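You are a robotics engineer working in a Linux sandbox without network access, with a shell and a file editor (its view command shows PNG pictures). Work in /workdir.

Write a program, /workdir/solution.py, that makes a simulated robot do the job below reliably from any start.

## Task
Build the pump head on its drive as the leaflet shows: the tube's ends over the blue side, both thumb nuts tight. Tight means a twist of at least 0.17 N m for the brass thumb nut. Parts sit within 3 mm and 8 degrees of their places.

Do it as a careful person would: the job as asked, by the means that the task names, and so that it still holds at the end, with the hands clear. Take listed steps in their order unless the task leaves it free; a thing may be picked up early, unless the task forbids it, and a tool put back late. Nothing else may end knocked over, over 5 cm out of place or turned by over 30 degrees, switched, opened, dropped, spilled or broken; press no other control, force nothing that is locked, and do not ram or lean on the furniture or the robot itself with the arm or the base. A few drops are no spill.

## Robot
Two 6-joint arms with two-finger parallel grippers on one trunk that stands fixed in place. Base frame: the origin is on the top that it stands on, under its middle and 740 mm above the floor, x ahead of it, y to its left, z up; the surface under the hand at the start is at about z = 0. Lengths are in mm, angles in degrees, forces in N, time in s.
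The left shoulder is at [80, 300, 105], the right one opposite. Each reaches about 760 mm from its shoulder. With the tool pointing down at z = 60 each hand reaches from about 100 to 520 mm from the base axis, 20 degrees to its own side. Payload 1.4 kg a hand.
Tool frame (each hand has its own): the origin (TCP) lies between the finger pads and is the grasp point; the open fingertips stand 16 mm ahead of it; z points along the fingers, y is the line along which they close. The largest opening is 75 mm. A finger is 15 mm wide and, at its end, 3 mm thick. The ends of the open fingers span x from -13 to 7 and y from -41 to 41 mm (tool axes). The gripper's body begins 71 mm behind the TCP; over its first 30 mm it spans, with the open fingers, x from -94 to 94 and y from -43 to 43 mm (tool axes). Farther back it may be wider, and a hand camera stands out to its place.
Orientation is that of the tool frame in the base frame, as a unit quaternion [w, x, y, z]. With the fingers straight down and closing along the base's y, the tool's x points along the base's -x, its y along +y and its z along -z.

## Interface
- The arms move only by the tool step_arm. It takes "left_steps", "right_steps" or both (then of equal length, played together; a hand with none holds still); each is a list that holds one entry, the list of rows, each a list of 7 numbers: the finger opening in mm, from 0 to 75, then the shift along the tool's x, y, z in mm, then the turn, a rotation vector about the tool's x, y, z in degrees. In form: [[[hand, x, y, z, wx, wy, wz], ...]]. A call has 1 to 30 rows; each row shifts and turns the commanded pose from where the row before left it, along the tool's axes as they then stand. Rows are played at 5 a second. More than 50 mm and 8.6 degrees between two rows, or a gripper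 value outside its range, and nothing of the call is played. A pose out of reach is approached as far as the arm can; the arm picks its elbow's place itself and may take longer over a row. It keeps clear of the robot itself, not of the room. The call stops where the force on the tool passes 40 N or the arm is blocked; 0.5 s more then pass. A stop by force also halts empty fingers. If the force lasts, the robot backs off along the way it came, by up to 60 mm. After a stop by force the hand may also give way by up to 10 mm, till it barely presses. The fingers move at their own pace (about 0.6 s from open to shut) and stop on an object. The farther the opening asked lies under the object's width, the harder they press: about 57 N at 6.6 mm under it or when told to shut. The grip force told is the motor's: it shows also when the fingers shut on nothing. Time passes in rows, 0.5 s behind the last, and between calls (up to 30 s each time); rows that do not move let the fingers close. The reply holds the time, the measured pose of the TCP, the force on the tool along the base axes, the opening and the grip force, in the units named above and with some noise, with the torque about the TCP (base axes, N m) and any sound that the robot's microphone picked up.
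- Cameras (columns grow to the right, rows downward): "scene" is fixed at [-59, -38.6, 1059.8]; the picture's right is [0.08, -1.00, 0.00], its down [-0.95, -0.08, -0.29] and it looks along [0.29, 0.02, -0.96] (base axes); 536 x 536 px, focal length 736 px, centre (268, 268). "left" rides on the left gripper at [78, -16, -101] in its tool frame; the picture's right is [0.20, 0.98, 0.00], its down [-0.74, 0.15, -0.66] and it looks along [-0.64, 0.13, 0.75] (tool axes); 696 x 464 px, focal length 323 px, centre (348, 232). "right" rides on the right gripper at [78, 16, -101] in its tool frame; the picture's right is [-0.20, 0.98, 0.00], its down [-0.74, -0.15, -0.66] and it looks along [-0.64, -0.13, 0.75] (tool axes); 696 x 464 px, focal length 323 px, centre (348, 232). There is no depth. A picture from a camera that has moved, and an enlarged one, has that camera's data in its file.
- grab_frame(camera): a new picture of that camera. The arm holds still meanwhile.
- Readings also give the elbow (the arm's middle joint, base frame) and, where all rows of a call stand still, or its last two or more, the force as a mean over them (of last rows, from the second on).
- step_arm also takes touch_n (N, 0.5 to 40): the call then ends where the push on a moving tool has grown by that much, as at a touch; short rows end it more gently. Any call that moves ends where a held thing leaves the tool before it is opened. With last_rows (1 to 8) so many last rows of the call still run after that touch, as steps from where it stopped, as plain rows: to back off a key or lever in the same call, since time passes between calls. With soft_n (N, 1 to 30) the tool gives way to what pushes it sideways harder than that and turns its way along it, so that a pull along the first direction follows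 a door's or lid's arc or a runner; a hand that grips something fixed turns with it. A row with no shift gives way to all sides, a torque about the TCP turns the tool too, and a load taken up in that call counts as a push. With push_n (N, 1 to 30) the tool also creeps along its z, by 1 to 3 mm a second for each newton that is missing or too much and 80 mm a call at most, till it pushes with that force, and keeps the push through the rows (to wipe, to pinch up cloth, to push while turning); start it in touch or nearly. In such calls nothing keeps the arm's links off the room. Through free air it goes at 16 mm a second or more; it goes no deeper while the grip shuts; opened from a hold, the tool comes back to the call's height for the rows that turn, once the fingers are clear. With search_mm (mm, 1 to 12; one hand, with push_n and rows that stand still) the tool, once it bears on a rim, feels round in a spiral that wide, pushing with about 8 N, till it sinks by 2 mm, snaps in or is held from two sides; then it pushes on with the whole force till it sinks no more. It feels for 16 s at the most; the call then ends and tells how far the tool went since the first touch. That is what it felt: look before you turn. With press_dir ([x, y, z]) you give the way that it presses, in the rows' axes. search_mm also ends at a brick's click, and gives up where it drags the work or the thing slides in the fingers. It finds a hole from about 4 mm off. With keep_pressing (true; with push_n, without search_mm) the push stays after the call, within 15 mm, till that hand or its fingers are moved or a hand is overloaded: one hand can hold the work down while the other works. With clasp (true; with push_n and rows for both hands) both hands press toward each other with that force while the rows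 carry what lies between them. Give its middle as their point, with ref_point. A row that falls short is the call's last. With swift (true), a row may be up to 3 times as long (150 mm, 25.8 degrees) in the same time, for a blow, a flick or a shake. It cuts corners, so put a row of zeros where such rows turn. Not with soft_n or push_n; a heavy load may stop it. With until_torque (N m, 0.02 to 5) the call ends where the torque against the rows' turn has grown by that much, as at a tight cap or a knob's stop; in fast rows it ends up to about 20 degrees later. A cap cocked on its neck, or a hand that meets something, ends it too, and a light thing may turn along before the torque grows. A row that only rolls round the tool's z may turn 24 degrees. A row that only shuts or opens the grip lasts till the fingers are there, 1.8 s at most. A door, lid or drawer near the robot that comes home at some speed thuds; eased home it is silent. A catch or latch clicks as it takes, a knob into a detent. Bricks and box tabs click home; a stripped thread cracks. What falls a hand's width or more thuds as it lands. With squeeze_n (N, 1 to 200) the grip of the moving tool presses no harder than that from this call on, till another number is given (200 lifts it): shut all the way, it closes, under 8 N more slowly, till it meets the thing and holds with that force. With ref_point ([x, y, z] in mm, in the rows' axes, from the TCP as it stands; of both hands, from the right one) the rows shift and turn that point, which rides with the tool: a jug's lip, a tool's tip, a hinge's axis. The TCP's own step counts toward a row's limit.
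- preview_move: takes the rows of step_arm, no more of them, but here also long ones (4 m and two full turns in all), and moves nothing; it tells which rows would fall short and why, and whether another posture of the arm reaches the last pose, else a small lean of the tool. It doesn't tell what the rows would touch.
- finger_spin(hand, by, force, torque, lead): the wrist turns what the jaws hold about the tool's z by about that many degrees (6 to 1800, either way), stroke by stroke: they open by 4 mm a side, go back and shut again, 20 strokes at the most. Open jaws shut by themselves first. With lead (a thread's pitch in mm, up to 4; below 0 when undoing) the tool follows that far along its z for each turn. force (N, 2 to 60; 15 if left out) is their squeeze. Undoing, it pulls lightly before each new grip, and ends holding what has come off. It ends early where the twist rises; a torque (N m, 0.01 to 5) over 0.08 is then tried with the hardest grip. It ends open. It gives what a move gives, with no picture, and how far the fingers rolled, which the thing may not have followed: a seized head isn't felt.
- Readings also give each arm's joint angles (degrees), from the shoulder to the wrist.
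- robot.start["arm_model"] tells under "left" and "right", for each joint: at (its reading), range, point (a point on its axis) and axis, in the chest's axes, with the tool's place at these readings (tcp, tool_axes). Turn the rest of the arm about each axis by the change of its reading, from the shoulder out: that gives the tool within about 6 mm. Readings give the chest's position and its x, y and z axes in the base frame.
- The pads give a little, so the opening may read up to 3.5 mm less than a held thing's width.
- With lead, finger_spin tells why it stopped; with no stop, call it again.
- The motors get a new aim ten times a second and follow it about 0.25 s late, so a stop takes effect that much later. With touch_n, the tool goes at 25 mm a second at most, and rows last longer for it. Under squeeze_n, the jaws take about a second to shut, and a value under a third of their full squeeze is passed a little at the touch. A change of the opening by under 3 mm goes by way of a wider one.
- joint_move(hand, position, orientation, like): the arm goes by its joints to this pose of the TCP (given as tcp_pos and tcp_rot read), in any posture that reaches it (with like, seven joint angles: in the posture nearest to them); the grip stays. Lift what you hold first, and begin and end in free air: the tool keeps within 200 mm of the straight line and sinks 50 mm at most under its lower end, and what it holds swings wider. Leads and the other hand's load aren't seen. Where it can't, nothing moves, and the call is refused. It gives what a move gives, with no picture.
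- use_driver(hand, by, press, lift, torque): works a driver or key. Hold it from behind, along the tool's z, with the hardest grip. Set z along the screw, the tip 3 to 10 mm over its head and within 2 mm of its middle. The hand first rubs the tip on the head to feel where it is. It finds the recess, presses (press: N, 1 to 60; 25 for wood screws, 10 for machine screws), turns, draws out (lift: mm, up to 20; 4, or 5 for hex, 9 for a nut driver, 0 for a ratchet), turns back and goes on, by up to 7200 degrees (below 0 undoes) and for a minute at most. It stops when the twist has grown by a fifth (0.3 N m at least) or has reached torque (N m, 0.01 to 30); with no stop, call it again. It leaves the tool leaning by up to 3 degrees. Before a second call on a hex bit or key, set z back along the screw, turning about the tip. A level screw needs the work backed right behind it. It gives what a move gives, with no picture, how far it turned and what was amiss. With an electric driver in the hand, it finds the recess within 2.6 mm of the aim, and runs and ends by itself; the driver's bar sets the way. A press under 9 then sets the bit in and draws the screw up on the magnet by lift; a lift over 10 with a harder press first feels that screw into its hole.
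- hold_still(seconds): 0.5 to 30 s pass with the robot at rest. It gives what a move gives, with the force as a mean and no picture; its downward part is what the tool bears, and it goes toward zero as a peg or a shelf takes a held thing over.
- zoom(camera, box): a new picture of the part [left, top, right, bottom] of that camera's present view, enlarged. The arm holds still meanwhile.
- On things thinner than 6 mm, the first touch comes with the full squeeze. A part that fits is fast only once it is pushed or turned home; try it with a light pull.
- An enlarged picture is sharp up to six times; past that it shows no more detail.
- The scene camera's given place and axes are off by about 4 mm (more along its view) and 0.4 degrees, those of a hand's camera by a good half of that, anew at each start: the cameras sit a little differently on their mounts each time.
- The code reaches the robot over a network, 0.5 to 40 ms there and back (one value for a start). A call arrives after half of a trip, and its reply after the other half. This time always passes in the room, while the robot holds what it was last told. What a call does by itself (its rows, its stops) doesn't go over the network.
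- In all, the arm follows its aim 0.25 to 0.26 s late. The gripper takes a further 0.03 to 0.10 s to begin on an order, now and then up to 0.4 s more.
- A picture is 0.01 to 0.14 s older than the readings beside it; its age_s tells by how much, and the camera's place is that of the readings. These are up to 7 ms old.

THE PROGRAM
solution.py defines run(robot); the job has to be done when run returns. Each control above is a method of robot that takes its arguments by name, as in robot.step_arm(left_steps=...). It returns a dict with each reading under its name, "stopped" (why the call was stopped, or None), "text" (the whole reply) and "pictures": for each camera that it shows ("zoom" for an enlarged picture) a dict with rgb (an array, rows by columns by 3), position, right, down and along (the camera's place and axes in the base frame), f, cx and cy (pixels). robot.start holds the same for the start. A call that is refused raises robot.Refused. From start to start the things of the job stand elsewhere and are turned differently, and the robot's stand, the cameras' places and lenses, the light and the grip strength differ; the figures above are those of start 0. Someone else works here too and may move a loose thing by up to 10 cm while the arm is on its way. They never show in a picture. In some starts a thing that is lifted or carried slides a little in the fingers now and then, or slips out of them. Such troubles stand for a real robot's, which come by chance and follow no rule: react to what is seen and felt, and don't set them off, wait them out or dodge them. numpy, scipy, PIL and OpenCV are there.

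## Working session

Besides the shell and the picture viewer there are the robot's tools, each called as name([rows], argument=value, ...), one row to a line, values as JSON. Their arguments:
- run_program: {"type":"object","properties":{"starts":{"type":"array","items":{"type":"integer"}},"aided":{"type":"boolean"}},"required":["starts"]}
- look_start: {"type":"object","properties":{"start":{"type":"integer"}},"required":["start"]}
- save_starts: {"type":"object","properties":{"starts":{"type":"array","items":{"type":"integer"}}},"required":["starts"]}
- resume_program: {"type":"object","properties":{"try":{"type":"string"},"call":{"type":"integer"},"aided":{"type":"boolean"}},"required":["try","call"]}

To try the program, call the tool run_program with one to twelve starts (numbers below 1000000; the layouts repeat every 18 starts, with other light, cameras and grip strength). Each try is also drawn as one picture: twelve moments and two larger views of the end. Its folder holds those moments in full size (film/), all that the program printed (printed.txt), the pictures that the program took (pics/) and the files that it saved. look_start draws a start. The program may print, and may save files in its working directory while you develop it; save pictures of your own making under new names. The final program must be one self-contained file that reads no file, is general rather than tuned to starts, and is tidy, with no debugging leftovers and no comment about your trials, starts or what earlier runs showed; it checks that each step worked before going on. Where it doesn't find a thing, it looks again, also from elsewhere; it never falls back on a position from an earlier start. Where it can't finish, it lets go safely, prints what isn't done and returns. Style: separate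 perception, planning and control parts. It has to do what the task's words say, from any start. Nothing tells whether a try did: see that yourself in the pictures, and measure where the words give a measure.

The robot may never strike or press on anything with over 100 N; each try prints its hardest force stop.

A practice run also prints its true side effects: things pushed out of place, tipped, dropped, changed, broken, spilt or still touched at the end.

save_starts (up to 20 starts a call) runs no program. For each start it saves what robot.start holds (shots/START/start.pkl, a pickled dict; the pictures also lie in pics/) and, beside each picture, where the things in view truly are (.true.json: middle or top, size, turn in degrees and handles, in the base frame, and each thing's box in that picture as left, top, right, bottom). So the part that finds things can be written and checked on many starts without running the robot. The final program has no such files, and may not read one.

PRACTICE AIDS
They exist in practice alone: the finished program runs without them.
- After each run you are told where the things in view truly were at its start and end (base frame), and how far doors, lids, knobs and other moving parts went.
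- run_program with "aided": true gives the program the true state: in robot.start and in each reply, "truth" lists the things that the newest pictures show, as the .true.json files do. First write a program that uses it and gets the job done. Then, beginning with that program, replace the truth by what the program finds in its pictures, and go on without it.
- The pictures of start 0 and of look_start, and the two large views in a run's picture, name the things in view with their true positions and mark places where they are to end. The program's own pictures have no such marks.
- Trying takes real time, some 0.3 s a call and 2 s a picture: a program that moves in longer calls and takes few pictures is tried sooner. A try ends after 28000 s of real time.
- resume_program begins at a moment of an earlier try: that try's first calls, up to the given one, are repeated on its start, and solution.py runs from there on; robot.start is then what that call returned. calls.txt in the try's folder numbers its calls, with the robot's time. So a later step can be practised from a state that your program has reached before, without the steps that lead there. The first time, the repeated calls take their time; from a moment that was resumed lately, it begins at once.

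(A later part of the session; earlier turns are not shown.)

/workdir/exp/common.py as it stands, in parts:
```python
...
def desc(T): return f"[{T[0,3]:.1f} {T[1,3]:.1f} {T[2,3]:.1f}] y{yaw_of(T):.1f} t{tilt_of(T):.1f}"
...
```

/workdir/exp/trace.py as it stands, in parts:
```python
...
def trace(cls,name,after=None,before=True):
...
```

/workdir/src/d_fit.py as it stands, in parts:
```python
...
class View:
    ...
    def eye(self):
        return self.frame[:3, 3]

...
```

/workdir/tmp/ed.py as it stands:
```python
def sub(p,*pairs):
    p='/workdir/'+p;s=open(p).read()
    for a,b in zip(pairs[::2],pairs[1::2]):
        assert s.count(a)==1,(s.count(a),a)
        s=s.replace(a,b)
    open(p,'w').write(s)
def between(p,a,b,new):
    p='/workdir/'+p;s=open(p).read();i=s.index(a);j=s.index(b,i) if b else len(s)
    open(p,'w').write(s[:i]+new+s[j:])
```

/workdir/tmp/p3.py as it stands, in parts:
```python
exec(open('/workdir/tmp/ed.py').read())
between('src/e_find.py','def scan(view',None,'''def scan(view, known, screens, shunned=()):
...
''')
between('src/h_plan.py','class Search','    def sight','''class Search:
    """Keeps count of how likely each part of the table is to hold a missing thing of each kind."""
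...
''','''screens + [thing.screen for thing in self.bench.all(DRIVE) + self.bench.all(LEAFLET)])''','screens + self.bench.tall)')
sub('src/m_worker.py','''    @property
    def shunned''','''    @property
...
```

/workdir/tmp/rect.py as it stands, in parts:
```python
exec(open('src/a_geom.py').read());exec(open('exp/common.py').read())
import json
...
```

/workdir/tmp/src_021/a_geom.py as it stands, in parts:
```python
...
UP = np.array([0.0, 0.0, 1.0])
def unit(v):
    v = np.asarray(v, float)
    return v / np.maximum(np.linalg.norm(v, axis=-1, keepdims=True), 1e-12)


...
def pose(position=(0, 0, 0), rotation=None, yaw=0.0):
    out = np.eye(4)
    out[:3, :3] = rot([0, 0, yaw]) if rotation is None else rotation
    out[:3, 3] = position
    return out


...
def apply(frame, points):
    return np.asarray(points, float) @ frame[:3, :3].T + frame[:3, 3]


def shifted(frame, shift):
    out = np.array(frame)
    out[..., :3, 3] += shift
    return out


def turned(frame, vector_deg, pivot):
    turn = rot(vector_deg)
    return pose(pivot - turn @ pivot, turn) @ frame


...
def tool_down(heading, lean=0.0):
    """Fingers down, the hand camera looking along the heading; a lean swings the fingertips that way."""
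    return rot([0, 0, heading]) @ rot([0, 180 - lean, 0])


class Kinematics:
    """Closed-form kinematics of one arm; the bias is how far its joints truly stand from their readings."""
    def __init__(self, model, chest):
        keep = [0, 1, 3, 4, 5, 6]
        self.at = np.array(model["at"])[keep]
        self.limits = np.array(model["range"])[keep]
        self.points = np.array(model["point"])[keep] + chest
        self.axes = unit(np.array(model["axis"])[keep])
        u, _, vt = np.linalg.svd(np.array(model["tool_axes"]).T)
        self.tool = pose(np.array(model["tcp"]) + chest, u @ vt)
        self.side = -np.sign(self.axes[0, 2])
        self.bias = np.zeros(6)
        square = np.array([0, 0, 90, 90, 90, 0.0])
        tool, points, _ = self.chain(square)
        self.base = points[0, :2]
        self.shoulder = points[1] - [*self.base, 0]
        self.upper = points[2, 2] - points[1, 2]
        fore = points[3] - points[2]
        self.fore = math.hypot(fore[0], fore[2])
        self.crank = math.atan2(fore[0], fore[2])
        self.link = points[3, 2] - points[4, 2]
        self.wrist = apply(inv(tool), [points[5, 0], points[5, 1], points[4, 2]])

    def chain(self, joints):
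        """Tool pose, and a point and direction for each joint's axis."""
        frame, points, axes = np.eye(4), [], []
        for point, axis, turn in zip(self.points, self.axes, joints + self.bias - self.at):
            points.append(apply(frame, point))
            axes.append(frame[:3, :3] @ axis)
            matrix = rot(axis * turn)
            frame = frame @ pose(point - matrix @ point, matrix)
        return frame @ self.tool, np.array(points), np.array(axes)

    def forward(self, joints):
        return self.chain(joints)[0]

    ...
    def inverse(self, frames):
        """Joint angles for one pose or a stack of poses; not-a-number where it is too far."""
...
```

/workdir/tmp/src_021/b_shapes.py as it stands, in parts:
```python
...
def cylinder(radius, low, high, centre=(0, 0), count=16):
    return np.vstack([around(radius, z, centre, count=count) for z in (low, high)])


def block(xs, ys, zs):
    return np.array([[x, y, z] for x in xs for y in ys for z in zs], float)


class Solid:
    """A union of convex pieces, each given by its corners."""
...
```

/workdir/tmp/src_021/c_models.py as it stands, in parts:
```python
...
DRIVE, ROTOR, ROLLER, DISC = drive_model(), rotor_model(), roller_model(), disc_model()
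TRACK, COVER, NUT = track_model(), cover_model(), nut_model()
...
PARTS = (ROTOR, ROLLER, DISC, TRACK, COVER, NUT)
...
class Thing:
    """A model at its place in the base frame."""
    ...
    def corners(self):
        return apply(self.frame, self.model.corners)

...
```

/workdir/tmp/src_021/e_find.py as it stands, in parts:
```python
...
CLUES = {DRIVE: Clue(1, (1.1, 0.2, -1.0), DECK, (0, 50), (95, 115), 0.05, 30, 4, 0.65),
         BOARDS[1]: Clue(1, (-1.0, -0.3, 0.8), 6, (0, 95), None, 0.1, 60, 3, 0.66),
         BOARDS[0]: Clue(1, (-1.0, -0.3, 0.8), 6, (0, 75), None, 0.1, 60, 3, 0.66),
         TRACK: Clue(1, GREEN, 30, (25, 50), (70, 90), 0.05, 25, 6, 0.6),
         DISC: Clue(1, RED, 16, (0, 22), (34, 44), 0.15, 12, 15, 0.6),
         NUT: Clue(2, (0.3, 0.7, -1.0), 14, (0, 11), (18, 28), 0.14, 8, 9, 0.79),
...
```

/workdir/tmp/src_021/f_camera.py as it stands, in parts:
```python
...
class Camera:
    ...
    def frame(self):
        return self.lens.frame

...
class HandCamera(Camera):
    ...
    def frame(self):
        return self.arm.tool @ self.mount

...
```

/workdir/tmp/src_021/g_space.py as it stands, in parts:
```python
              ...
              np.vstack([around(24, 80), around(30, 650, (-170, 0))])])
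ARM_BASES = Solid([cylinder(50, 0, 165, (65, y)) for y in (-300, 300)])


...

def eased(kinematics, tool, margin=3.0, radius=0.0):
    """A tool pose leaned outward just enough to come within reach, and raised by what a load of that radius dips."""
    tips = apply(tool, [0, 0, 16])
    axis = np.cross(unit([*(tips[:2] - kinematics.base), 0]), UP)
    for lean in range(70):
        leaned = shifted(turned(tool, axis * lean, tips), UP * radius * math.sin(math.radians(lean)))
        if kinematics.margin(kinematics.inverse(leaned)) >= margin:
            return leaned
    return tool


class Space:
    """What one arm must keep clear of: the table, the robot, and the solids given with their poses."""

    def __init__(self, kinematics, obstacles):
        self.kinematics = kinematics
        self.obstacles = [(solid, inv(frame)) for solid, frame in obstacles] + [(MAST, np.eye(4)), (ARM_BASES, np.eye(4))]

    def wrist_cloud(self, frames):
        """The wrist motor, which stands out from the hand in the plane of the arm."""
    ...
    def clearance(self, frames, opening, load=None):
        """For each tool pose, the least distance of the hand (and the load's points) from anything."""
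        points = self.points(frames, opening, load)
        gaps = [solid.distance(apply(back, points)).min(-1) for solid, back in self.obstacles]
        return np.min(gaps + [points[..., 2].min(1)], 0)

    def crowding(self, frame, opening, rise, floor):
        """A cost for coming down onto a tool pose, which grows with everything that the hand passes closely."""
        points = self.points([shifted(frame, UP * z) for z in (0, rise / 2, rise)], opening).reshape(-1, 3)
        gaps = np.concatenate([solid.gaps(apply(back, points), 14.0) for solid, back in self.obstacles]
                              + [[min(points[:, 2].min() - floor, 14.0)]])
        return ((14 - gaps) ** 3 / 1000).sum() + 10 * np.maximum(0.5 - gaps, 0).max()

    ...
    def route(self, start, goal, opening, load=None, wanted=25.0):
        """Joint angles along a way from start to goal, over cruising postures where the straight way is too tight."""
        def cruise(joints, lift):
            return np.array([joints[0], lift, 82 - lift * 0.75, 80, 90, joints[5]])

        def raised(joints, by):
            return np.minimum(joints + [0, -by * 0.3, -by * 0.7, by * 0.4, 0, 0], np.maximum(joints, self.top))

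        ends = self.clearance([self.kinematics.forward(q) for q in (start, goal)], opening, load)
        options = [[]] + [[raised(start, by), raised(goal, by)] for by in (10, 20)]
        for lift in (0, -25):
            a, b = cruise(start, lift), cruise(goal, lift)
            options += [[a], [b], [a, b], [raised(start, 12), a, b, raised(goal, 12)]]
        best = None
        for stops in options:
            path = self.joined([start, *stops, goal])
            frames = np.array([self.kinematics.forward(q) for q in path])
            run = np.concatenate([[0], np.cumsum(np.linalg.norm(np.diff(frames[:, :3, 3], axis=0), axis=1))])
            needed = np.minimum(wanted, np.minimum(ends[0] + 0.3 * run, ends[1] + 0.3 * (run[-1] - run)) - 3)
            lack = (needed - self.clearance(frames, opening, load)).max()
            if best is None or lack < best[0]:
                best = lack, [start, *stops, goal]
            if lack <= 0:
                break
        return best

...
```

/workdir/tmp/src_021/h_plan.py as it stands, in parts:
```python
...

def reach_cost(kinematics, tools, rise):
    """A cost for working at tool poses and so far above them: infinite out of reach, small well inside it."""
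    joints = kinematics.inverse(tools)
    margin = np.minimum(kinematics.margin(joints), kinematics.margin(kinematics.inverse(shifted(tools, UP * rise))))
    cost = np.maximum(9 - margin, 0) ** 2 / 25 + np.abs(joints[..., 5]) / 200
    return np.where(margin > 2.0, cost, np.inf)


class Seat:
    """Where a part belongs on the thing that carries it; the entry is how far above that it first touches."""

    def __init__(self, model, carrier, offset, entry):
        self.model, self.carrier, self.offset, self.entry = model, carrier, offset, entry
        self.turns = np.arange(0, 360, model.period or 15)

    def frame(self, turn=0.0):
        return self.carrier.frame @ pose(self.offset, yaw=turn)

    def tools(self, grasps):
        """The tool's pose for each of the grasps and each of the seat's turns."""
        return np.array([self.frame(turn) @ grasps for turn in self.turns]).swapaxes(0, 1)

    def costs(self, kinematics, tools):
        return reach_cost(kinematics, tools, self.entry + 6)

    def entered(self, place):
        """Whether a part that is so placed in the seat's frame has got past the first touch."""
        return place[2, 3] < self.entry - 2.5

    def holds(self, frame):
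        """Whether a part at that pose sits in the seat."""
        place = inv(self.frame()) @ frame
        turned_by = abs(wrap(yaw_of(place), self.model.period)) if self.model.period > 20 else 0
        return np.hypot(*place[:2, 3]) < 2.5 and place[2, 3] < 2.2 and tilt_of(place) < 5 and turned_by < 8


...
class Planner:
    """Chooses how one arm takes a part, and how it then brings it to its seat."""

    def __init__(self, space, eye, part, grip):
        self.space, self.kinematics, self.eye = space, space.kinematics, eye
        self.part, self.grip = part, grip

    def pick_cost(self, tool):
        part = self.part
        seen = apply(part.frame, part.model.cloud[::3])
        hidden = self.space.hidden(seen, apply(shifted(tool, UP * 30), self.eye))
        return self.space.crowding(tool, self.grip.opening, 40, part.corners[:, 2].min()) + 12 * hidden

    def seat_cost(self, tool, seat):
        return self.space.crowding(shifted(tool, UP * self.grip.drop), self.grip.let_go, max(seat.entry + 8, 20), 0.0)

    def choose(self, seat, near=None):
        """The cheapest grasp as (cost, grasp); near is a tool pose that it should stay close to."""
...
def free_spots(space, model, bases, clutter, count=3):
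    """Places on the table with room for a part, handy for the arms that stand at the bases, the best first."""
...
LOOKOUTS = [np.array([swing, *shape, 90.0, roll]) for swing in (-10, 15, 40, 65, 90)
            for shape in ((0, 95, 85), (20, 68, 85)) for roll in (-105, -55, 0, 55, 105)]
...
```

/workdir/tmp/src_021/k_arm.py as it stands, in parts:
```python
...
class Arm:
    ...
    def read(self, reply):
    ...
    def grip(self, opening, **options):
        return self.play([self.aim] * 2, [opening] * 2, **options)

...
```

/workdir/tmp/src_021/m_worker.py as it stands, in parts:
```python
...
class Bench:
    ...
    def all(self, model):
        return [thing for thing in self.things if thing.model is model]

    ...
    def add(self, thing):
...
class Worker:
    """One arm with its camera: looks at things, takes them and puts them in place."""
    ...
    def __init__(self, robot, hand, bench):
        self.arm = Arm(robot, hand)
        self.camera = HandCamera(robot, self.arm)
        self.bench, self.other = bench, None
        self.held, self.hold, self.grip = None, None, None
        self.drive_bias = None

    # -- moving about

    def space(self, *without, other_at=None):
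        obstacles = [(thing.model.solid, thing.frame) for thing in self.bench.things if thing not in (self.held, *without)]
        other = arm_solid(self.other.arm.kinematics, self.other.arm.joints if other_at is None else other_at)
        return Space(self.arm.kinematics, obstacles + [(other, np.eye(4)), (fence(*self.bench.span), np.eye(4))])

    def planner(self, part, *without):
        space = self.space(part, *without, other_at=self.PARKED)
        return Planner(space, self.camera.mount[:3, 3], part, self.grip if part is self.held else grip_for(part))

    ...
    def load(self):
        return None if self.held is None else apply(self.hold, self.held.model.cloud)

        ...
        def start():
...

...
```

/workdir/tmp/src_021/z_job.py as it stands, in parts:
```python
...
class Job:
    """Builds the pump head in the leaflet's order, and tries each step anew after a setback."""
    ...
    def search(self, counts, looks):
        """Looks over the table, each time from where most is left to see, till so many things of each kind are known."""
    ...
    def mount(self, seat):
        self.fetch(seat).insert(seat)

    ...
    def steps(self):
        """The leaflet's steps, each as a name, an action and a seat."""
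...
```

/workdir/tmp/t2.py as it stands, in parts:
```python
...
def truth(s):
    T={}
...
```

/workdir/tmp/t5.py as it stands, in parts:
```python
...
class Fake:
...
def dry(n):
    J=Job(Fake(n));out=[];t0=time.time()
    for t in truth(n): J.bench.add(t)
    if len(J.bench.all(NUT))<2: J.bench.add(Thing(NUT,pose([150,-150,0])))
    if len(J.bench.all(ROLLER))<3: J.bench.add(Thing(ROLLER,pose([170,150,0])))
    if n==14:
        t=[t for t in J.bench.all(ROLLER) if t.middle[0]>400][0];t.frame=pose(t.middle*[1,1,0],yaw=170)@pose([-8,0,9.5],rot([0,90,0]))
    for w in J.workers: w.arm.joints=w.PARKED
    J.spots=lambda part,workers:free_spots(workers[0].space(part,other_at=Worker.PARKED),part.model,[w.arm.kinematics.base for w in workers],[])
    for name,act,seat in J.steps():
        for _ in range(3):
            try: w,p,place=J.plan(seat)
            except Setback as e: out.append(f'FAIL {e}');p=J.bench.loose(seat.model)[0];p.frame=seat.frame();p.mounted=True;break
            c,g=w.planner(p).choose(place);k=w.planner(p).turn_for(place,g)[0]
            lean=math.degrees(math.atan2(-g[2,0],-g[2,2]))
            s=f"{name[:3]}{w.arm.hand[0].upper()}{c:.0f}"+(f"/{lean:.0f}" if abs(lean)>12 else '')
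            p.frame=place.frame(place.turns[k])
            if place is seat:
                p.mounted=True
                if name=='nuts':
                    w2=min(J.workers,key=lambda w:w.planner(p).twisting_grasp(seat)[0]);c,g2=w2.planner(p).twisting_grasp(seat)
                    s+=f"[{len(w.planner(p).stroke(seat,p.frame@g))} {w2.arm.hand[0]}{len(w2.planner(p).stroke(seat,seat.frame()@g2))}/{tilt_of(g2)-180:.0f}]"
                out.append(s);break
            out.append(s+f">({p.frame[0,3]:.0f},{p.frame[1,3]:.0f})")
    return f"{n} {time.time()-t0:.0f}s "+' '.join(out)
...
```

```bash
cd /workdir; cat > tmp/st.py <<'E'
import re,glob,sys,numpy as np,collections
D=collections.defaultdict(list)
for run in sys.argv[1:]:
    best={}
    for l in open(f'runs/{run}/trace.txt'):
        m=re.search(r'(refine|match|hunt) (\w+) s([\d.]+) v([\d.]+) pic(\d+) moved \[(.*)\]',l)
        if m:
            k=m[2],m[5];v=(float(m[3]),float(m[4]),np.linalg.norm([float(x) for x in m[6].split()][:3]),run,m[5])
            if k not in best or v[0]>best[k][0]: best[k]=v
    for k,v in best.items(): D[k[0]].append(v)
for k,v in D.items():
    s=np.array([x[0] for x in v]);print(k,len(s),np.percentile(s,[0,1,2,5,10,25,50,90]).round(2))
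    print('   ',[(x[3][-2:],x[4],x[0],round(x[2])) for x in sorted(v)[:10]])
E
python3 tmp/st.py 020_start0 021_start{40,45,47,49,50}; cat tmp/b2.py | head -40
```

```text
fingertips 20 [0.66 0.68 0.71 0.77 0.79 0.85 0.88 0.91]
    [('49', '33', 0.66, 0), ('47', '127', 0.78, 0), ('40', '14', 0.79, 5), ('t0', '55', 0.81, 0), ('40', '21', 0.82, 0), ('47', '22', 0.86, 3), ('45', '14', 0.86, 7), ('t0', '22', 0.87, 3), ('45', '22', 0.88, 1), ('50', '22', 0.88, 3)]
drive 365 [0.14 0.64 0.65 0.69 0.72 0.76 0.81 0.93]
    [('49', '420', 0.14, 21), ('49', '287', 0.5, 32), ('47', '421', 0.62, 1), ('49', '427', 0.62, 2), ('t0', '438', 0.65, 1), ('45', '312', 0.65, 1), ('49', '434', 0.65, 1), ('45', '306', 0.65, 2), ('t0', '366', 0.66, 1), ('45', '389', 0.66, 0)]
rotor 120 [0.23 0.26 0.32 0.59 0.68 0.76 0.81 0.9 ]
    [('t0', '203', 0.23, 0), ('40', '189', 0.26, 0), ('40', '186', 0.28, 0), ('45', '192', 0.39, 0), ('49', '103', 0.41, 1), ('45', '197', 0.43, 0), ('t0', '217', 0.6, 1), ('45', '186', 0.64, 0), ('t0', '176', 0.65, 0), ('t0', '63', 0.65, 3)]
roller 161 [0.   0.19 0.59 0.72 0.75 0.83 0.87 0.93]
    [('50', '243', 0.0, 0), ('50', '242', 0.0, 16), ('49', '125', 0.32, 7), ('49', '124', 0.57, 22), ('t0', '170', 0.69, 2), ('47', '186', 0.71, 0), ('t0', '103', 0.72, 0), ('45', '153', 0.72, 0), ('45', '163', 0.72, 1), ('t0', '176', 0.72, 2)]
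leaflet 15 [0.57 0.6  0.62 0.7  0.75 0.75 0.92 0.97]
    [('t0', '124', 0.57, 24), ('47', '210', 0.75, 4), ('45', '139', 0.75, 5), ('50', '148', 0.75, 12), ('t0', '305', 0.75, 27), ('t0', '91', 0.75, 3), ('49', '462', 0.8, 8), ('49', '87', 0.92, 6), ('40', '65', 0.93, 14), ('50', '549', 0.94, 6)]
disc 53 [0.   0.36 0.7  0.8  0.85 0.92 0.94 0.97]
    [('47', '210', 0.0, 0), ('t0', '124', 0.7, 16), ('50', '148', 0.76, 14), ('t0', '190', 0.83, 18), ('45', '172', 0.84, 11), ('50', '299', 0.85, 21), ('47', '172', 0.86, 5), ('47', '283', 0.86, 16), ('40', '166', 0.87, 10), ('49', '216', 0.89, 12)]
track 48 [0.68 0.69 0.7  0.71 0.73 0.75 0.78 0.88]
    [('49', '267', 0.68, 0), ('49', '272', 0.7, 1), ('t0', '236', 0.7, 4), ('50', '344', 0.72, 0), ('t0', '245', 0.72, 0), ('49', '277', 0.73, 0), ('50', '359', 0.73, 0), ('40', '232', 0.73, 1), ('47', '332', 0.74, 0), ('49', '264', 0.74, 3)]
cover 53 [0.13 0.14 0.16 0.62 0.71 0.74 0.82 0.9 ]
    [('49', '291', 0.13, 48), ('49', '292', 0.15, 3), ('49', '418', 0.52, 7), ('49', '441', 0.69, 1), ('45', '248', 0.7, 3), ('45', '277', 0.71, 0), ('49', '422', 0.71, 3), ('49', '410', 0.71, 2), ('45', '255', 0.72, 1), ('49', '428', 0.72, 0)]
nut 207 [0.   0.83 0.84 0.85 0.86 0.88 0.91 0.94]
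    [('45', '139', 0.0, 0), ('45', '470', 0.83, 0), ('47', '506', 0.83, 1), ('45', '452', 0.84, 7), ('47', '679', 0.84, 0), ('47', '657', 0.84, 1), ('45', '556', 0.84, 1), ('45', '577', 0.85, 0), ('47', '699', 0.85, 0), ('47', '671', 0.85, 1)]
exec(open('/workdir/tmp/bench.py').read())
SP=[10,10,10,8,8,10]
def G(v,m,g):
    turns={ROTOR: range(0, 120, 12), DISC: range(0, 120, 15), NUT: (0, 9), ROLLER: (0,)}.get(m, (-6, 0, 6))
    return variants(g,v,turns,(-12,-4,4,12))
for kind in sys.argv[1:]:
  if kind in('drive','trackd'):
    run(kind[:5],dict(hunt=lambda v,m,g,sc:hunt(v,m,variants(g,v,(-4,0,4),(-14,-7,0,7,14)),35,[10,10,10,5,5,5],sc)))
  else: run(kind,dict(old=lambda v,m,g,sc:match(v,m,G(v,m,g),32,SP,sc),hunt=lambda v,m,g,sc:hunt(v,m,G(v,m,g),32,SP,sc)))
```

```bash
cd /workdir; export OMP_NUM_THREADS=1 OPENBLAS_NUM_THREADS=1; for r in runs/021_* runs/020_*; do grep -A9 meet_drive $r/trace.txt | grep -E "match drive" | awk -v r=$r '{print r, $0}' | cut -c1-150; done | sed 's/  */ /g'; cat tmp/t7.py | head -30; python3 - <<'E'
import pickle
s=pickle.load(open('/workdir/shots/0/start.pkl','rb'))
for k,v in s['arm_model']['left'].items(): print(k,v)
E
```

```text
runs/021_start37 37 54s match drive s0.47 v0.7 pic37 moved [-12.2 -0. -3.8 -2.3 4. 1.9]
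runs/021_start37 38 54s match drive s0.50 v0.7 pic38 moved [-12.1 -0.1 -3.9 -2.3 4.1 2. ]
runs/021_start37 52 70s match drive s0.91 v0.9 pic52 moved [ 7.3 1.3 -4.7 -3.7 4. 0.3]
runs/021_start38 30 45s match drive s0.97 v0.6 pic30 moved [ 4.3 12.8 -0.9 2.7 0.9 1. ]
runs/021_start38 288 354s match drive s0.51 v0.8 pic288 moved [ 8.6 2.9 10.9 0.5 -2. 0.9]
runs/021_start38 289 354s match drive s0.56 v0.8 pic289 moved [ 0. 0.2 -0. 0.1 0.1 -0.1]
runs/021_start39 15 33s match drive s0.90 v0.7 pic15 moved [ 0.1 -12.2 5.5 -2.3 -2.6 1.2]
runs/021_start40 22 45s match drive s0.92 v0.9 pic22 moved [ 4. 5. 6.1 -0.2 -1. -1.6]
runs/021_start40 62 96s match drive s0.89 v0.8 pic62 moved [-0.4 8.4 11. 1.5 1.3 -3.2]
runs/021_start41 40 54s match drive s0.67 v0.9 pic40 moved [-21.9 -1.4 6.9 7.1 1.4 -2.3]
runs/021_start41 41 54s match drive s0.62 v0.9 pic41 moved [-0. -0.3 -0.8 -0.5 -0.2 0.2]
runs/021_start43 47 67s match drive s0.91 v0.9 pic47 moved [-2.4 0.8 2.5 -0.8 1. 0.3]
runs/021_start43 262 324s match drive s0.46 v0.9 pic262 moved [-12.1 -4.2 16.8 3.1 -0.6 1.2]
runs/021_start43 263 324s match drive s0.50 v0.8 pic263 moved [-8.1 -3.7 18.8 4.9 -1.5 2.1]
runs/021_start45 23 48s match drive s0.91 v0.9 pic23 moved [ 1.3 9.6 6.9 2.7 -0.2 -0.2]
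runs/021_start45 136 183s match drive s0.90 v0.9 pic136 moved [-2.7 6.3 3.9 0.9 -2. 1.5]
runs/021_start46 55 77s match drive s0.89 v0.8 pic55 moved [ 7. 7.2 4. 3.4 1.3 -6.3]
runs/021_start46 463 577s match drive s0.54 v0.7 pic463 moved [ 6.8 -1.9 8.9 2. -0.6 2.1]
runs/021_start46 464 577s match drive s0.58 v0.7 pic464 moved [-0.8 0.8 -0.4 -1.2 0.8 -0.8]
runs/021_start47 128 128s match drive s0.89 v0.8 pic128 moved [ 2.7 -0.8 0.5 0.3 -2.9 -1. ]
runs/021_start47 169 180s match drive s0.89 v0.9 pic169 moved [ 2.6 -4.4 2.4 -1.9 -0.3 -2.2]
runs/021_start48 744 662s match drive s0.92 v1.0 pic744 moved [-12.1 -12.8 4.5 -3.8 2.4 5.9]
runs/021_start48 798 728s match drive s0.93 v0.6 pic798 moved [ -7.6 -14.9 -1. -1.2 3.1 1. ]
runs/021_start49 34 47s match drive s0.94 v0.9 pic34 moved [-13.9 -8.6 4. 0. 0.3 0.1]
runs/021_start49 287 332s match drive s0.50 v0.9 pic287 moved [ -3.9 -24.6 20.5 -1.3 0.4 -1.3]
runs/021_start49 288 332s match drive s0.81 v0.9 pic288 moved [-12.1 -29.3 13.6 -3.7 1.6 -2.4]
runs/021_start50 23 49s match drive s0.82 v0.6 pic23 moved [11.6 5.5 13.8 2.8 -4.6 4.2]
runs/021_start50 65 100s match drive s0.94 v0.8 pic65 moved [-1.3 -9.2 5.8 -2.7 -0.2 -2.1]
runs/020_start0 56 58s match drive s0.87 v0.9 pic56 moved [ -2.2 -25.2 4.6 -4.5 -0.4 4.2]
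runs/020_start0 264 304s match drive s0.89 v0.9 pic264 moved [ 0.4 7.2 3.9 1.6 -2.7 -2.4]
runs/020_start6 31 48s match drive s0.90 v0.9 pic31 moved [ 0. 7.9 1.8 0.8 -0.9 -2. ]
runs/020_start6 106 148s match drive s0.76 v1.0 pic106 moved [ 5.6 -5.5 9. -2.4 -2.8 -7.5]
exec(open('/workdir/tmp/dev.py').read())
import re
B=[]
for s in (0,6,13):
    d=pickle.load(open(f'runs/022_start{s}/body.pkl','rb'));st=d['start']
    K={h:Kinematics(st['arm_model'][h],np.array(st['chest position'])) for h in HANDS}
    for o in d['out']:
        k=K[o['hand']];m=re.search(r'short: row ([\d, ]+) \(row (\d+): ([^;]+); short by (\S+) mm and (\S+) deg',o['text'])
        if not m: B.append(dict(o,k=k,ok=len(o['frames']),bad=None));continue
        rows=[int(x) for x in m.group(1).split(',')]
        if rows[0]==1 or 'body' not in m.group(3): continue
        B.append(dict(o,k=k,ok=rows[0]-1,bad=rows[0]-1,short=float(m.group(4))))
if __name__=='__main__':
  print(len(B),sum(b['bad'] is not None for b in B))
  for mast in (False,True):
    print('mast',mast);T=[]
    for b in B:
        if b['mast']!=mast or b['bad'] is None: continue
        k=b['k'];f=b['frames'][b['bad']];step=b['frames'][b['bad']-1][:3,3]-f[:3,3]
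        f=shifted(f,unit(step)*min(b['short'],np.linalg.norm(step)));q=k.inverse(f)
        sp=Space(k,[]);P=sp.points(f,b['opening'])[0]
        dm,db=MAST.distance(P,80),ARM_BASES.distance(P,80)
        d=np.minimum(dm,db);i=d.argmin()
        T.append((q[5]*k.side,k.side,*q[:5],np.linalg.norm(f[:2,3]-k.base),np.linalg.norm(f[:2,3]),f[2,3],dm.min(),db.min(),*apply(inv(f),P[i]),P[i,2]))
    T=np.array(sorted(T));np.set_printoptions(precision=0,suppress=True,linewidth=200,threshold=100000,formatter={'float':lambda x:f'{x:5.0f}'})
    print(' roll side q1 q2 q3 q4 q5 rbase rmast z dmast dbase point zpoint');print(T[::max(1,len(T)//60)])
at [0.48, 25.39, 0.0, 76.51, 78.82, 89.71, 0.63]
range [[-148.0, 173.0], [-88.0, 118.0], [0.0, 0.0], [2.0, 175.0], [-88.0, 88.0], [2.0, 178.0], [-118.0, 118.0]]
point [[60.0, 300.0, -40.9], [80.0, 299.8, 0.0], [80.0, 299.8, 0.0], [193.2, 298.9, 238.5], [445.3, 296.7, 246.7], [483.9, 296.4, 172.2], [443.9, 296.6, 137.4]]
axis [[0.0, 0.0, -1.0], [0.0084, 1.0, 0.0], [0.0, 0.0, 0.0], [0.0084, 1.0, 0.0], [0.0084, 1.0, 0.0], [0.9999, -0.0084, -0.0127], [0.0127, 0.0049, 0.9999]]
slides [False, False, False, False, False, False, False]
tcp [398.2, 295.8, 7.0]
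tool_axes [[-0.9999, -0.0026, 0.0128], [-0.0027, 1.0, -0.0049], [-0.0127, -0.0049, -0.9999]]
```

```bash
cd /workdir; cp -r src tmp/src_ctx3; cat > tmp/e1.py <<'E'
exec(open('/workdir/tmp/ed.py').read())
sub('src/a_geom.py',
'''        self.axes = unit(np.array(model["axis"])[keep])
''','''        self.axes = unit(np.array(model["axis"])[keep])
        self.twists = np.zeros((6, 4, 4))
        self.twists[:, :3, :3] = np.cross(np.eye(3), self.axes[:, None])
        self.twists[:, :3, 3] = np.cross(self.points, self.axes)
''')
between('src/a_geom.py','    def chain(self, joints):','    def forward(self','''    def chain(self, joints):
        """Tool pose, and a point and direction for each joint's axis, for one posture or a stack of postures."""
        turns = np.radians(joints + self.bias - self.at)[..., None, None]
        motions = np.eye(4) + np.sin(turns) * self.twists + (1 - np.cos(turns)) * (self.twists @ self.twists)
        frames = np.stack(list(itertools.accumulate(np.moveaxis(motions, -3, 0), np.matmul)), -3)
        points, axes = (np.einsum("...ij,...j->...i", frames[..., :3, :3], v) for v in (self.points, self.axes))
        return frames[..., -1, :, :] @ self.tool, points + frames[..., :3, 3], axes

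''')
sub('src/g_space.py',
'''ARM_BASES = Solid([cylinder(50, 0, 165, (65, y)) for y in (-300, 300)])
''','''ARM_BASES = Solid([piece for y in (-300, 300)
                   for piece in (cylinder(50, 0, 165, (65, y)), block((25, 95), (y - 100, y + 100), (0, 20)))])

# The robot keeps its hands off itself by rough shapes: balls (x, y, z, radius) in tool axes, and round-ended rods.
HAND_BALLS = [(x, side * y, z, radius) for side in (1, -1)
              for x, y, z, radius in ((-1, 36, -1, 18), (-2, 52, -61, 22), (-35, 27, -66, 47), (-77, 44, -74, 32))]
BODY_RODS = [((0, 0, 0), (0, 0, 26), 50), ((9, 0, 80), (-267, 0, 650), 18),
             ((60, 231, 46), (60, 369, 46), 38), ((60, -231, 46), (60, -369, 46), 38)]


def body_gap(kinematics, joints):
    """How far the hand is from where the robot would hold it back, for one posture or a stack of postures."""
    tool, points, _ = kinematics.chain(joints - kinematics.bias)
    balls = np.array(HAND_BALLS + [(83, -19 * kinematics.side, -121, 24)])
    centres = balls[:, :3] @ tool[..., :3, :3].swapaxes(-1, -2) + tool[..., None, :3, 3]
    gaps = []
    for start, end, radius in BODY_RODS + [(points[..., 1:2, :], points[..., 2:3, :], 40)]:
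        along, out = np.subtract(end, start), centres - start
        share = np.clip((out * along).sum(-1, keepdims=True) / (along * along).sum(-1, keepdims=True), 0, 1)
        gaps.append((np.linalg.norm(out - share * along, axis=-1) - radius - balls[:, 3]).min(-1))
    return np.nan_to_num(np.min(gaps, 0), nan=-90.0)
''')
E
python3 tmp/e1.py; export OMP_NUM_THREADS=1 OPENBLAS_NUM_THREADS=1; cat > tmp/t11.py <<'E'
exec(open('/workdir/tmp/dev.py').read())
import pickle
s=pickle.load(open('/workdir/shots/0/start.pkl','rb'))
k=Kinematics(s['arm_model']['left'],np.array(s['chest position']))
old={};exec(open('/workdir/tmp/src_ctx3/a_geom.py').read(),old)
o=old['Kinematics'](s['arm_model']['left'],np.array(s['chest position']))
q=np.random.default_rng(0).normal(size=(5,6))*20+[0,20,80,70,90,0]
for x in q: print([np.abs(a-b).max().round(8) for a,b in zip(k.chain(x),o.chain(x))])
print(np.abs(k.forward(q)-np.array([o.forward(x) for x in q])).max(), body_gap(k,q), body_gap(k,Worker.PARKED),[int(body_gap(k,l)) for l in LOOKOUTS])
t=time.time()
for i in range(1000): k.forward(q[0])
print(time.time()-t)
Q=np.tile(q,(1500,1));t=time.time();body_gap(k,Q);print(time.time()-t)
F,Q,J,OP,FREE,M=pickle.load(open('tmp/body.pkl','rb'))
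g=body_gap(k,k.inverse(F));print(np.percentile(g[FREE==0],[0,1,5,50,95,99,100]),np.percentile(g[FREE==1],[0,1,5,50]))
E
python3 tmp/t11.py
```

```text
[np.float64(0.0), np.float64(0.0), np.float64(0.0)]
[np.float64(0.0), np.float64(0.0), np.float64(0.0)]
[np.float64(0.0), np.float64(0.0), np.float64(0.0)]
[np.float64(0.0), np.float64(0.0), np.float64(0.0)]
[np.float64(0.0), np.float64(0.0), np.float64(0.0)]
1.7053025658242404e-13 [ 99.11 198.73 169.93  57.13 181.34] 58.049347285551164 [127, 120, 59, 120, 127, 163, 138, 82, 164, 163, 127, 120, 59, 120, 127, 163, 138, 82, 164, 163, 127, 120, 59, 120, 127, 163, 138, 82, 164, 163, 127, 120, 59, 94, 111, 163, 138, 82, 125, 154, 27, 34, 26, 6, -5, 54, 43, 32, -3, 35]
0.024513721466064453
0.04919552803039551
[-17.09  -8.56  -5.05  -0.09   4.51   7.05  10.31] [-9.97 -7.64 -3.65  4.78]
```

```bash
cd /workdir; cat > tmp/e2.py <<'E'
exec(open('/workdir/tmp/ed.py').read())
between('src/g_space.py','def eased(','class Space','''def eased(kinematics, tool, margin=3.0, radius=0.0, pivot=(0, 0, 16)):
    """A tool pose leaned outward just enough to come within reach, and raised by what a load of that radius dips."""
    pivot = apply(tool, pivot)
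    axis = np.cross(unit([*(pivot[:2] - kinematics.base), 0]), UP)
    for lean in range(70):
        leaned = shifted(turned(tool, axis * lean, pivot), UP * radius * math.sin(math.radians(lean)))
        if kinematics.margin(kinematics.inverse(leaned)) >= margin:
            return leaned
    return tool


''')
sub('src/g_space.py',
'''        ends = self.clearance([self.kinematics.forward(q) for q in (start, goal)], opening, load)
''','',
'''            frames = np.array([self.kinematics.forward(q) for q in path])
''','''            frames = self.kinematics.forward(path)
            gaps = np.minimum(self.clearance(frames, opening, load), body_gap(self.kinematics, path) + 15)
''',
'''            needed = np.minimum(wanted, np.minimum(ends[0] + 0.3 * run, ends[1] + 0.3 * (run[-1] - run)) - 3)
            lack = (needed - self.clearance(frames, opening, load)).max()
''','''            needed = np.minimum(wanted, np.minimum(gaps[0] + 0.3 * run, gaps[-1] + 0.3 * (run[-1] - run)) - 3)
            lack = (needed - gaps).max()
''')
between('src/h_plan.py','def reach_cost(','class Seat','''def reach_cost(kinematics, tools, rise):
    """A cost for working at tool poses and so far above them: infinite out of reach, small well inside it."""
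    joints = np.array([kinematics.inverse(shifted(tools, UP * z)) for z in (0, rise, rise + 40)])
    margin, gap = kinematics.margin(joints[:2]).min(0), body_gap(kinematics, joints)
    gap = np.where(np.isnan(joints[2, ..., 2]), gap[:2].min(0), gap.min(0))
    cost = (np.maximum(9 - margin, 0) ** 2 + np.maximum(20 - gap, 0) ** 2) / 25 + np.abs(joints[0, ..., 5]) / 200
    return np.where((margin > 2.0) & (gap > -3.0), cost, np.inf)


''')
sub('src/h_plan.py',
'''    """Chooses how one arm takes a part, and how it then brings it to its seat."""

    def __init__(self, space, eye, part, grip):
        self.space, self.kinematics, self.eye = space, space.kinematics, eye
        self.part, self.grip = part, grip
''','''    """Chooses how one arm takes a part and brings it to its seat, shying from tool poses at which it has failed."""

    def __init__(self, space, eye, failures, part, grip):
        self.space, self.kinematics, self.eye, self.failures = space, space.kinematics, eye, failures
        self.part, self.grip = part, grip

    def doubt(self, tool):
        return sum(6 * math.exp(-(((tool - failed) * [2, 2, 2, 0.025]) ** 2).sum()) for failed in self.failures)
''',
'''        return self.space.crowding(tool, self.grip.opening, 40, part.corners[:, 2].min()) + 12 * hidden
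''','''        return self.space.crowding(tool, self.grip.opening, 40, part.corners[:, 2].min()) + 12 * hidden + self.doubt(tool)
''',
'''        return self.space.crowding(shifted(tool, UP * self.grip.drop), self.grip.let_go, max(seat.entry + 8, 20), 0.0)
''','''        last = shifted(tool, UP * self.grip.drop)
        return self.space.crowding(last, self.grip.let_go, max(seat.entry + 8, 20), 0.0) + self.doubt(tool)
''')
sub('src/m_worker.py','self.camera.mount[:3, 3], part,','self.camera.mount[:3, 3], self.failures, part,',
'''        self.drive_bias = None

''','''        self.drive_bias, self.failures = None, []

''')
E
python3 tmp/e2.py; export OMP_NUM_THREADS=1 OPENBLAS_NUM_THREADS=1; python3 tmp/t5.py $(seq 0 17)
```

```text
multiprocessing.pool.RemoteTraceback: 
"""
Traceback (most recent call last):
  File "/workdir/tmp/t5.py", line 18, in dry
    try: w,p,place=J.plan(seat)
                   ~~~~~~^^^^^^
  File "/workdir/src/z_job.py", line 91, in plan
    parts = self.find(seat.model)
  File "/workdir/src/z_job.py", line 61, in find
    self.search({model: len(self.bench.all(model)) + 1}, self.LOOKS)
    ~~~~~~~~~~~^^^^^^^^^^^^^^^^^^^^^^^^^^^^^^^^^^^^^^^^^^^^^^^^^^^^^
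  File "/workdir/src/z_job.py", line 50, in search
    view, screens = (worker.camera if worker else self.scene).mosaic(), self.screens(worker, worker and worker.arm.joints)
                    ~~~~~~~~~~~~~~~~~~~~~~~~~~~~~~~~~~~~~~~~~~~~~~~~^^
  File "/workdir/src/f_camera.py", line 41, in mosaic
    tile = self.enlarged((np.array(corner) + 0.5) * whole.size / times, w / times + 2)
  File "/workdir/src/f_camera.py", line 33, in enlarged
    return View(self.robot.zoom(camera=self.name, box=box)["pictures"]["zoom"], self.balance, self.frame, self.DOUBT)
                ^^^^^^^^^^^^^^^
AttributeError: 'Fake' object has no attribute 'zoom'
"""

The above exception was the direct cause of the following exception:

Traceback (most recent call last):
  File "/workdir/tmp/t5.py", line 36, in <module>
    for r in p.imap(dry,map(int,sys.argv[1:])): print(r,flush=True)
             ~~~~~~^^^^^^^^^^^^^^^^^^^^^^^^^^^
AttributeError: 'Fake' object has no attribute 'zoom'
```

```bash
cd /workdir; export OMP_NUM_THREADS=1 OPENBLAS_NUM_THREADS=1; python3 - <<'E'
exec(open('/workdir/tmp/ed.py').read())
sub('tmp/t5.py','''    if len(J.bench.all(NUT))<2: J.bench.add(Thing(NUT,pose([150,-150,0])))
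    if len(J.bench.all(ROLLER))<3: J.bench.add(Thing(ROLLER,pose([170,150,0])))
''','''    for m in PARTS:
        while len(J.bench.all(m))<CLUES[m].count:
            sp=free_spots(J.workers[0].space(other_at=Worker.PARKED),m,[J.workers[0].arm.kinematics.base],[])[0];J.bench.add(Thing(m,sp.frame()));out.append('+'+m.name)
''')
E
python3 tmp/t5.py $(seq 0 17)
```

```text
multiprocessing.pool.RemoteTraceback: 
"""
Traceback (most recent call last):
  File "/workdir/tmp/t5.py", line 19, in dry
    try: w,p,place=J.plan(seat)
                   ~~~~~~^^^^^^
  File "/workdir/src/z_job.py", line 91, in plan
    parts = self.find(seat.model)
  File "/workdir/src/z_job.py", line 61, in find
    self.search({model: len(self.bench.all(model)) + 1}, self.LOOKS)
    ~~~~~~~~~~~^^^^^^^^^^^^^^^^^^^^^^^^^^^^^^^^^^^^^^^^^^^^^^^^^^^^^
  File "/workdir/src/z_job.py", line 50, in search
    view, screens = (worker.camera if worker else self.scene).mosaic(), self.screens(worker, worker and worker.arm.joints)
                    ~~~~~~~~~~~~~~~~~~~~~~~~~~~~~~~~~~~~~~~~~~~~~~~~^^
  File "/workdir/src/f_camera.py", line 41, in mosaic
    tile = self.enlarged((np.array(corner) + 0.5) * whole.size / times, w / times + 2)
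  File "/workdir/src/f_camera.py", line 33, in enlarged
    return View(self.robot.zoom(camera=self.name, box=box)["pictures"]["zoom"], self.balance, self.frame, self.DOUBT)
                ^^^^^^^^^^^^^^^
AttributeError: 'Fake' object has no attribute 'zoom'
"""

The above exception was the direct cause of the following exception:

Traceback (most recent call last):
  File "/workdir/tmp/t5.py", line 37, in <module>
    for r in p.imap(dry,map(int,sys.argv[1:])): print(r,flush=True)
             ~~~~~~^^^^^^^^^^^^^^^^^^^^^^^^^^^
AttributeError: 'Fake' object has no attribute 'zoom'
```

```bash
cd /workdir; export OMP_NUM_THREADS=1 OPENBLAS_NUM_THREADS=1; sed -i 's/for name,act,seat in J.steps():/for name,act,seat in itertools.islice(J.steps(),9):/' tmp/t5.py; python3 tmp/t5.py $(seq 0 17) 2>&1 | tail -20
```

```text
0 8s rotL7 rolL3 rolR4/15 rolR6 disL4 traL4/15 covR1 nutL3[21 l21/0] nutR6/15[21 l21/0]
1 13s rotL10>(380,360) rotL4 rolR2 rolL6 rolL5 disL5 traR3 covR1 nutR4[21 l21/-0] nutR5[21 r21/0]
2 21s rotL6 rolL3 rolL3 rolL5 disL4 traR9/30 covL4 nutR2>(185,15) nutL4[21 l21/-5] nutR15/30[13 l21/0]
3 9s rotL20 rolL4 rolL5 rolL4 disL4 traR4/15 covL1 nutR11/30[16 l21/0] nutR7/15[21 l21/-5]
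4 7s rotR5 rolL4 rolL7/25 rolL9/30 disR4 traR3 covR0 nutR3[21 r21/0] nutR4[21 r21/-0]
5 7s +roller rotL6 rolR3 rolL3 rolL8 disL4 traR5 covR2/15 nutR5[21 l21/-5] nutL14/30[21 l21/-0]
6 7s rotL5 rolL5 rolL5 rolL2 disL4 traR4 covR2 nutL2[21 l21/0] nutL2[21 l21/0]
7 8s rotL5 rolL5 rolL6 rolL9 disL4 traL5/30 covR0>(140,75) covL0 nutL3[21 l21/0] nutL4[21 l21/0]
8 7s rotR6 rolL4/15 rolL5/20 rolR7/30 disR5 traR3 covR1 nutR3[21 r21/0] nutR11[21 r21/-0]
9 7s +nut rotL5 rolL3 rolL3 rolR4 disL4 traR3 covR1 nutR3[21 r21/0] nutR3[21 r21/0]
10 8s rotL6 rolL5 rolL5/15 rolL8 disL5 traL0>(140,-45) traL5/20 covR3/30 nutL6/15[21 l21/-15] nutL10/25[17 l18/-25]
11 9s rotL20 rolL3 rolR3 rolL7 disL4 traR4 covR1 nutR4[21 r21/-5] nutR3[21 l21/0]
12 11s rotL19 rolR4/15 rolL5 rolL5 disL5 traR0>(95,-90) traL4 covL2 nutL5[21 l21/-10] nutR14/30[13 l18/-20]
13 7s rotL5 rolL10 rolL6 rolL4 disL4 traL4 covL2/20 nutL3[21 l21/0] nutL3[21 l21/0]
14 13s rotR5 rolR4 rolR9/30 rolL3/-55>(125,75) rolR5 disR5 traR3 covR0 nutR4[21 r21/-5] nutR3[21 r21/-0]
15 8s rotL6 rolL4 rolR3 rolL8 disL4 traR4 covR1 nutR2[21 r21/0] nutL3[21 l21/0]
16 10s rotR5 rolR4 rolR5 rolL2>(260,-30) rolR5 disR4 traR3 covR0 nutR2[21 r21/0] nutR5[21 r21/-5]
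17 7s rotR9 rolR3 rolR6/30 rolR6 disR4 traR3 covR1 nutR3[21 r21/0] nutR3[21 r21/0]
```

```bash
cd /workdir; export OMP_NUM_THREADS=1 OPENBLAS_NUM_THREADS=1; cat > tmp/t12.py <<'E'
import sys;args=sys.argv[1:];sys.argv=sys.argv[:1]
exec(open('/workdir/tmp/t5.py').read())
for n in map(int,args):
    J=Job(Fake(n))
    for t in truth(n): J.bench.add(t)
    for w in J.workers: w.arm.joints=w.PARKED
    p=J.bench.all(ROTOR)[0];w=J.workers[0];k=w.arm.kinematics;seat=next(J.steps())[2]
    c,g=w.planner(p).choose(seat);T=p.frame@g
    print(n,desc(p.frame),round(c,1),'q',k.inverse(T).round(),'gap',[body_gap(k,k.inverse(shifted(T,UP*z))).round() for z in (0,15,55,90)],'pick',round(w.planner(p).pick_cost(T),1))
    for lean in (-30,-25,-20,-15,-10,0,10,20,30):
        Ts=np.array([pose(p.middle*[1,1,0]+UP*(p.frame[2,3]+2)-tool_down(h,lean)@[0,0,12],tool_down(h,lean)) for h in range(0,360,10)])
        c=reach_cost(k,Ts,15);i=c.argmin();print('   lean',lean,'heading',i*10,c[i].round(1),k.inverse(Ts[i]).round(),body_gap(k,k.inverse(Ts[i])).round())
E
python3 tmp/t12.py 3 11 12 1
```

```text
3 [238.  332.    4.5] yaw 0.0 tilt 0.00 20.4 q [-16.  -6. 135.  52.  90.  24.] gap [np.float64(54.0), np.float64(56.0), np.float64(64.0), np.float64(71.0)] pick 16.3
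   lean -30 heading 10 0.0 [-10.  26. 112.  73.  90.  -0.] 52.0
   lean -25 heading 10 0.0 [-10.  21. 115.  69.  90.  -0.] 50.0
   lean -20 heading 10 0.0 [-10.  16. 119.  65.  90.  -0.] 46.0
   lean -15 heading 10 0.0 [-10.  11. 123.  61.  90.  -0.] 41.0
   lean -10 heading 10 0.0 [-10.   6. 127.  58.  90.  -0.] 35.0
   lean 0 heading 20 0.0 [-12.  -5. 134.  51.  90.   8.] 27.0
   lean 10 heading 30 0.1 [-11. -16. 142.  44.  93.  18.] 25.0
   lean 20 heading 40 0.2 [ -7. -26. 149.  40. 101.  32.] 35.0
   lean 30 heading 40 0.2 [  0. -36. 155.  37. 109.  36.] 29.0
11 [414.  304.    4.5] yaw -95.0 tilt 0.00 19.7 q [-3. 30. 90. 60. 90. 22.] gap [np.float64(155.0), np.float64(150.0), np.float64(136.0), np.float64(122.0)] pick 16.3
   lean -30 heading 70 0.2 [-17.  44.  80.  76.  67.  49.] 166.0
   lean -25 heading 300 0.2 [ 13.  44.  77.  77. 108. -44.] 129.0
   lean -20 heading 310 0.2 [ 10.  44.  75.  77. 103. -38.] 122.0
   lean -15 heading 40 0.2 [-8. 42. 75. 75. 82. 31.] 144.0
   lean -10 heading 0 0.0 [-1. 42. 75. 74. 90. -1.] 112.0
   lean 0 heading 0 0.0 [-1. 31. 89. 60. 90. -1.] 134.0
   lean 10 heading 0 0.0 [ -1.  22. 103.  46.  90.  -1.] 143.0
   lean 20 heading 0 0.0 [ -1.  13. 115.  32.  90.  -1.] 142.0
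   lean 30 heading 0 0.0 [ -1.   5. 127.  18.  90.  -1.] 134.0
12 [314.  424.    4.5] yaw 96.0 tilt 0.00 19.0 q [-22.  15. 111.  53.  90. -26.] gap [np.float64(104.0), np.float64(102.0), np.float64(97.0), np.float64(93.0)] pick 16.3
   lean -30 heading 80 0.2 [-42.  36.  94.  75.  72.  34.] 135.0
   lean -25 heading 60 0.1 [-36.  37.  89.  77.  80.  22.] 115.0
   lean -20 heading 30 0.0 [-27.  36.  89.  75.  89.   3.] 93.0
   lean -15 heading 30 0.0 [-27.  31.  94.  70.  89.   3.] 99.0
   lean -10 heading 30 0.0 [-27.  26. 100.  64.  89.   3.] 102.0
   lean 0 heading 30 0.0 [-27.  16. 110.  53.  90.   3.] 102.0
   lean 10 heading 30 0.0 [-26.   7. 121.  42.  91.   4.] 94.0
   lean 20 heading 30 0.0 [-26.  -2. 132.  30.  91.   4.] 79.0
   lean 30 heading 30 0.0 [-25. -11. 142.  19.  92.   4.] 67.0
1 [148.  262.    0.5] yaw 6.0 tilt 0.00 24.5 q [  6. -16. 146.  60.  86.  22.] gap [np.float64(13.0), np.float64(9.0), np.float64(10.0), np.float64(3.0)] pick 2.0
   lean -30 heading 10 0.9 [  4.   9. 136.  64.  83.  12.] 16.0
   lean -25 heading 20 1.8 [ -0.   2. 140.  62.  82.  18.] 19.0
   lean -20 heading 20 2.4 [  1.  -4. 143.  60.  83.  20.] 18.0
   lean -15 heading 20 3.1 [  3. -10. 145.  59.  84.  22.] 17.0
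   lean -10 heading 20 7.7 [  5. -16. 147.  58.  86.  24.] 11.0
   lean 0 heading 10 10.8 [ 13. -28. 151.  57.  90.  23.] 6.0
   lean 10 heading 0 inf [ 21. -41. 155.  56.  94.  20.] -5.0
   lean 20 heading 0 inf [ 29. -55. 159.  58. 100.  28.] -8.0
   lean 30 heading 0 inf [ 46. -67. 162.  64. 111.  42.] -19.0
```

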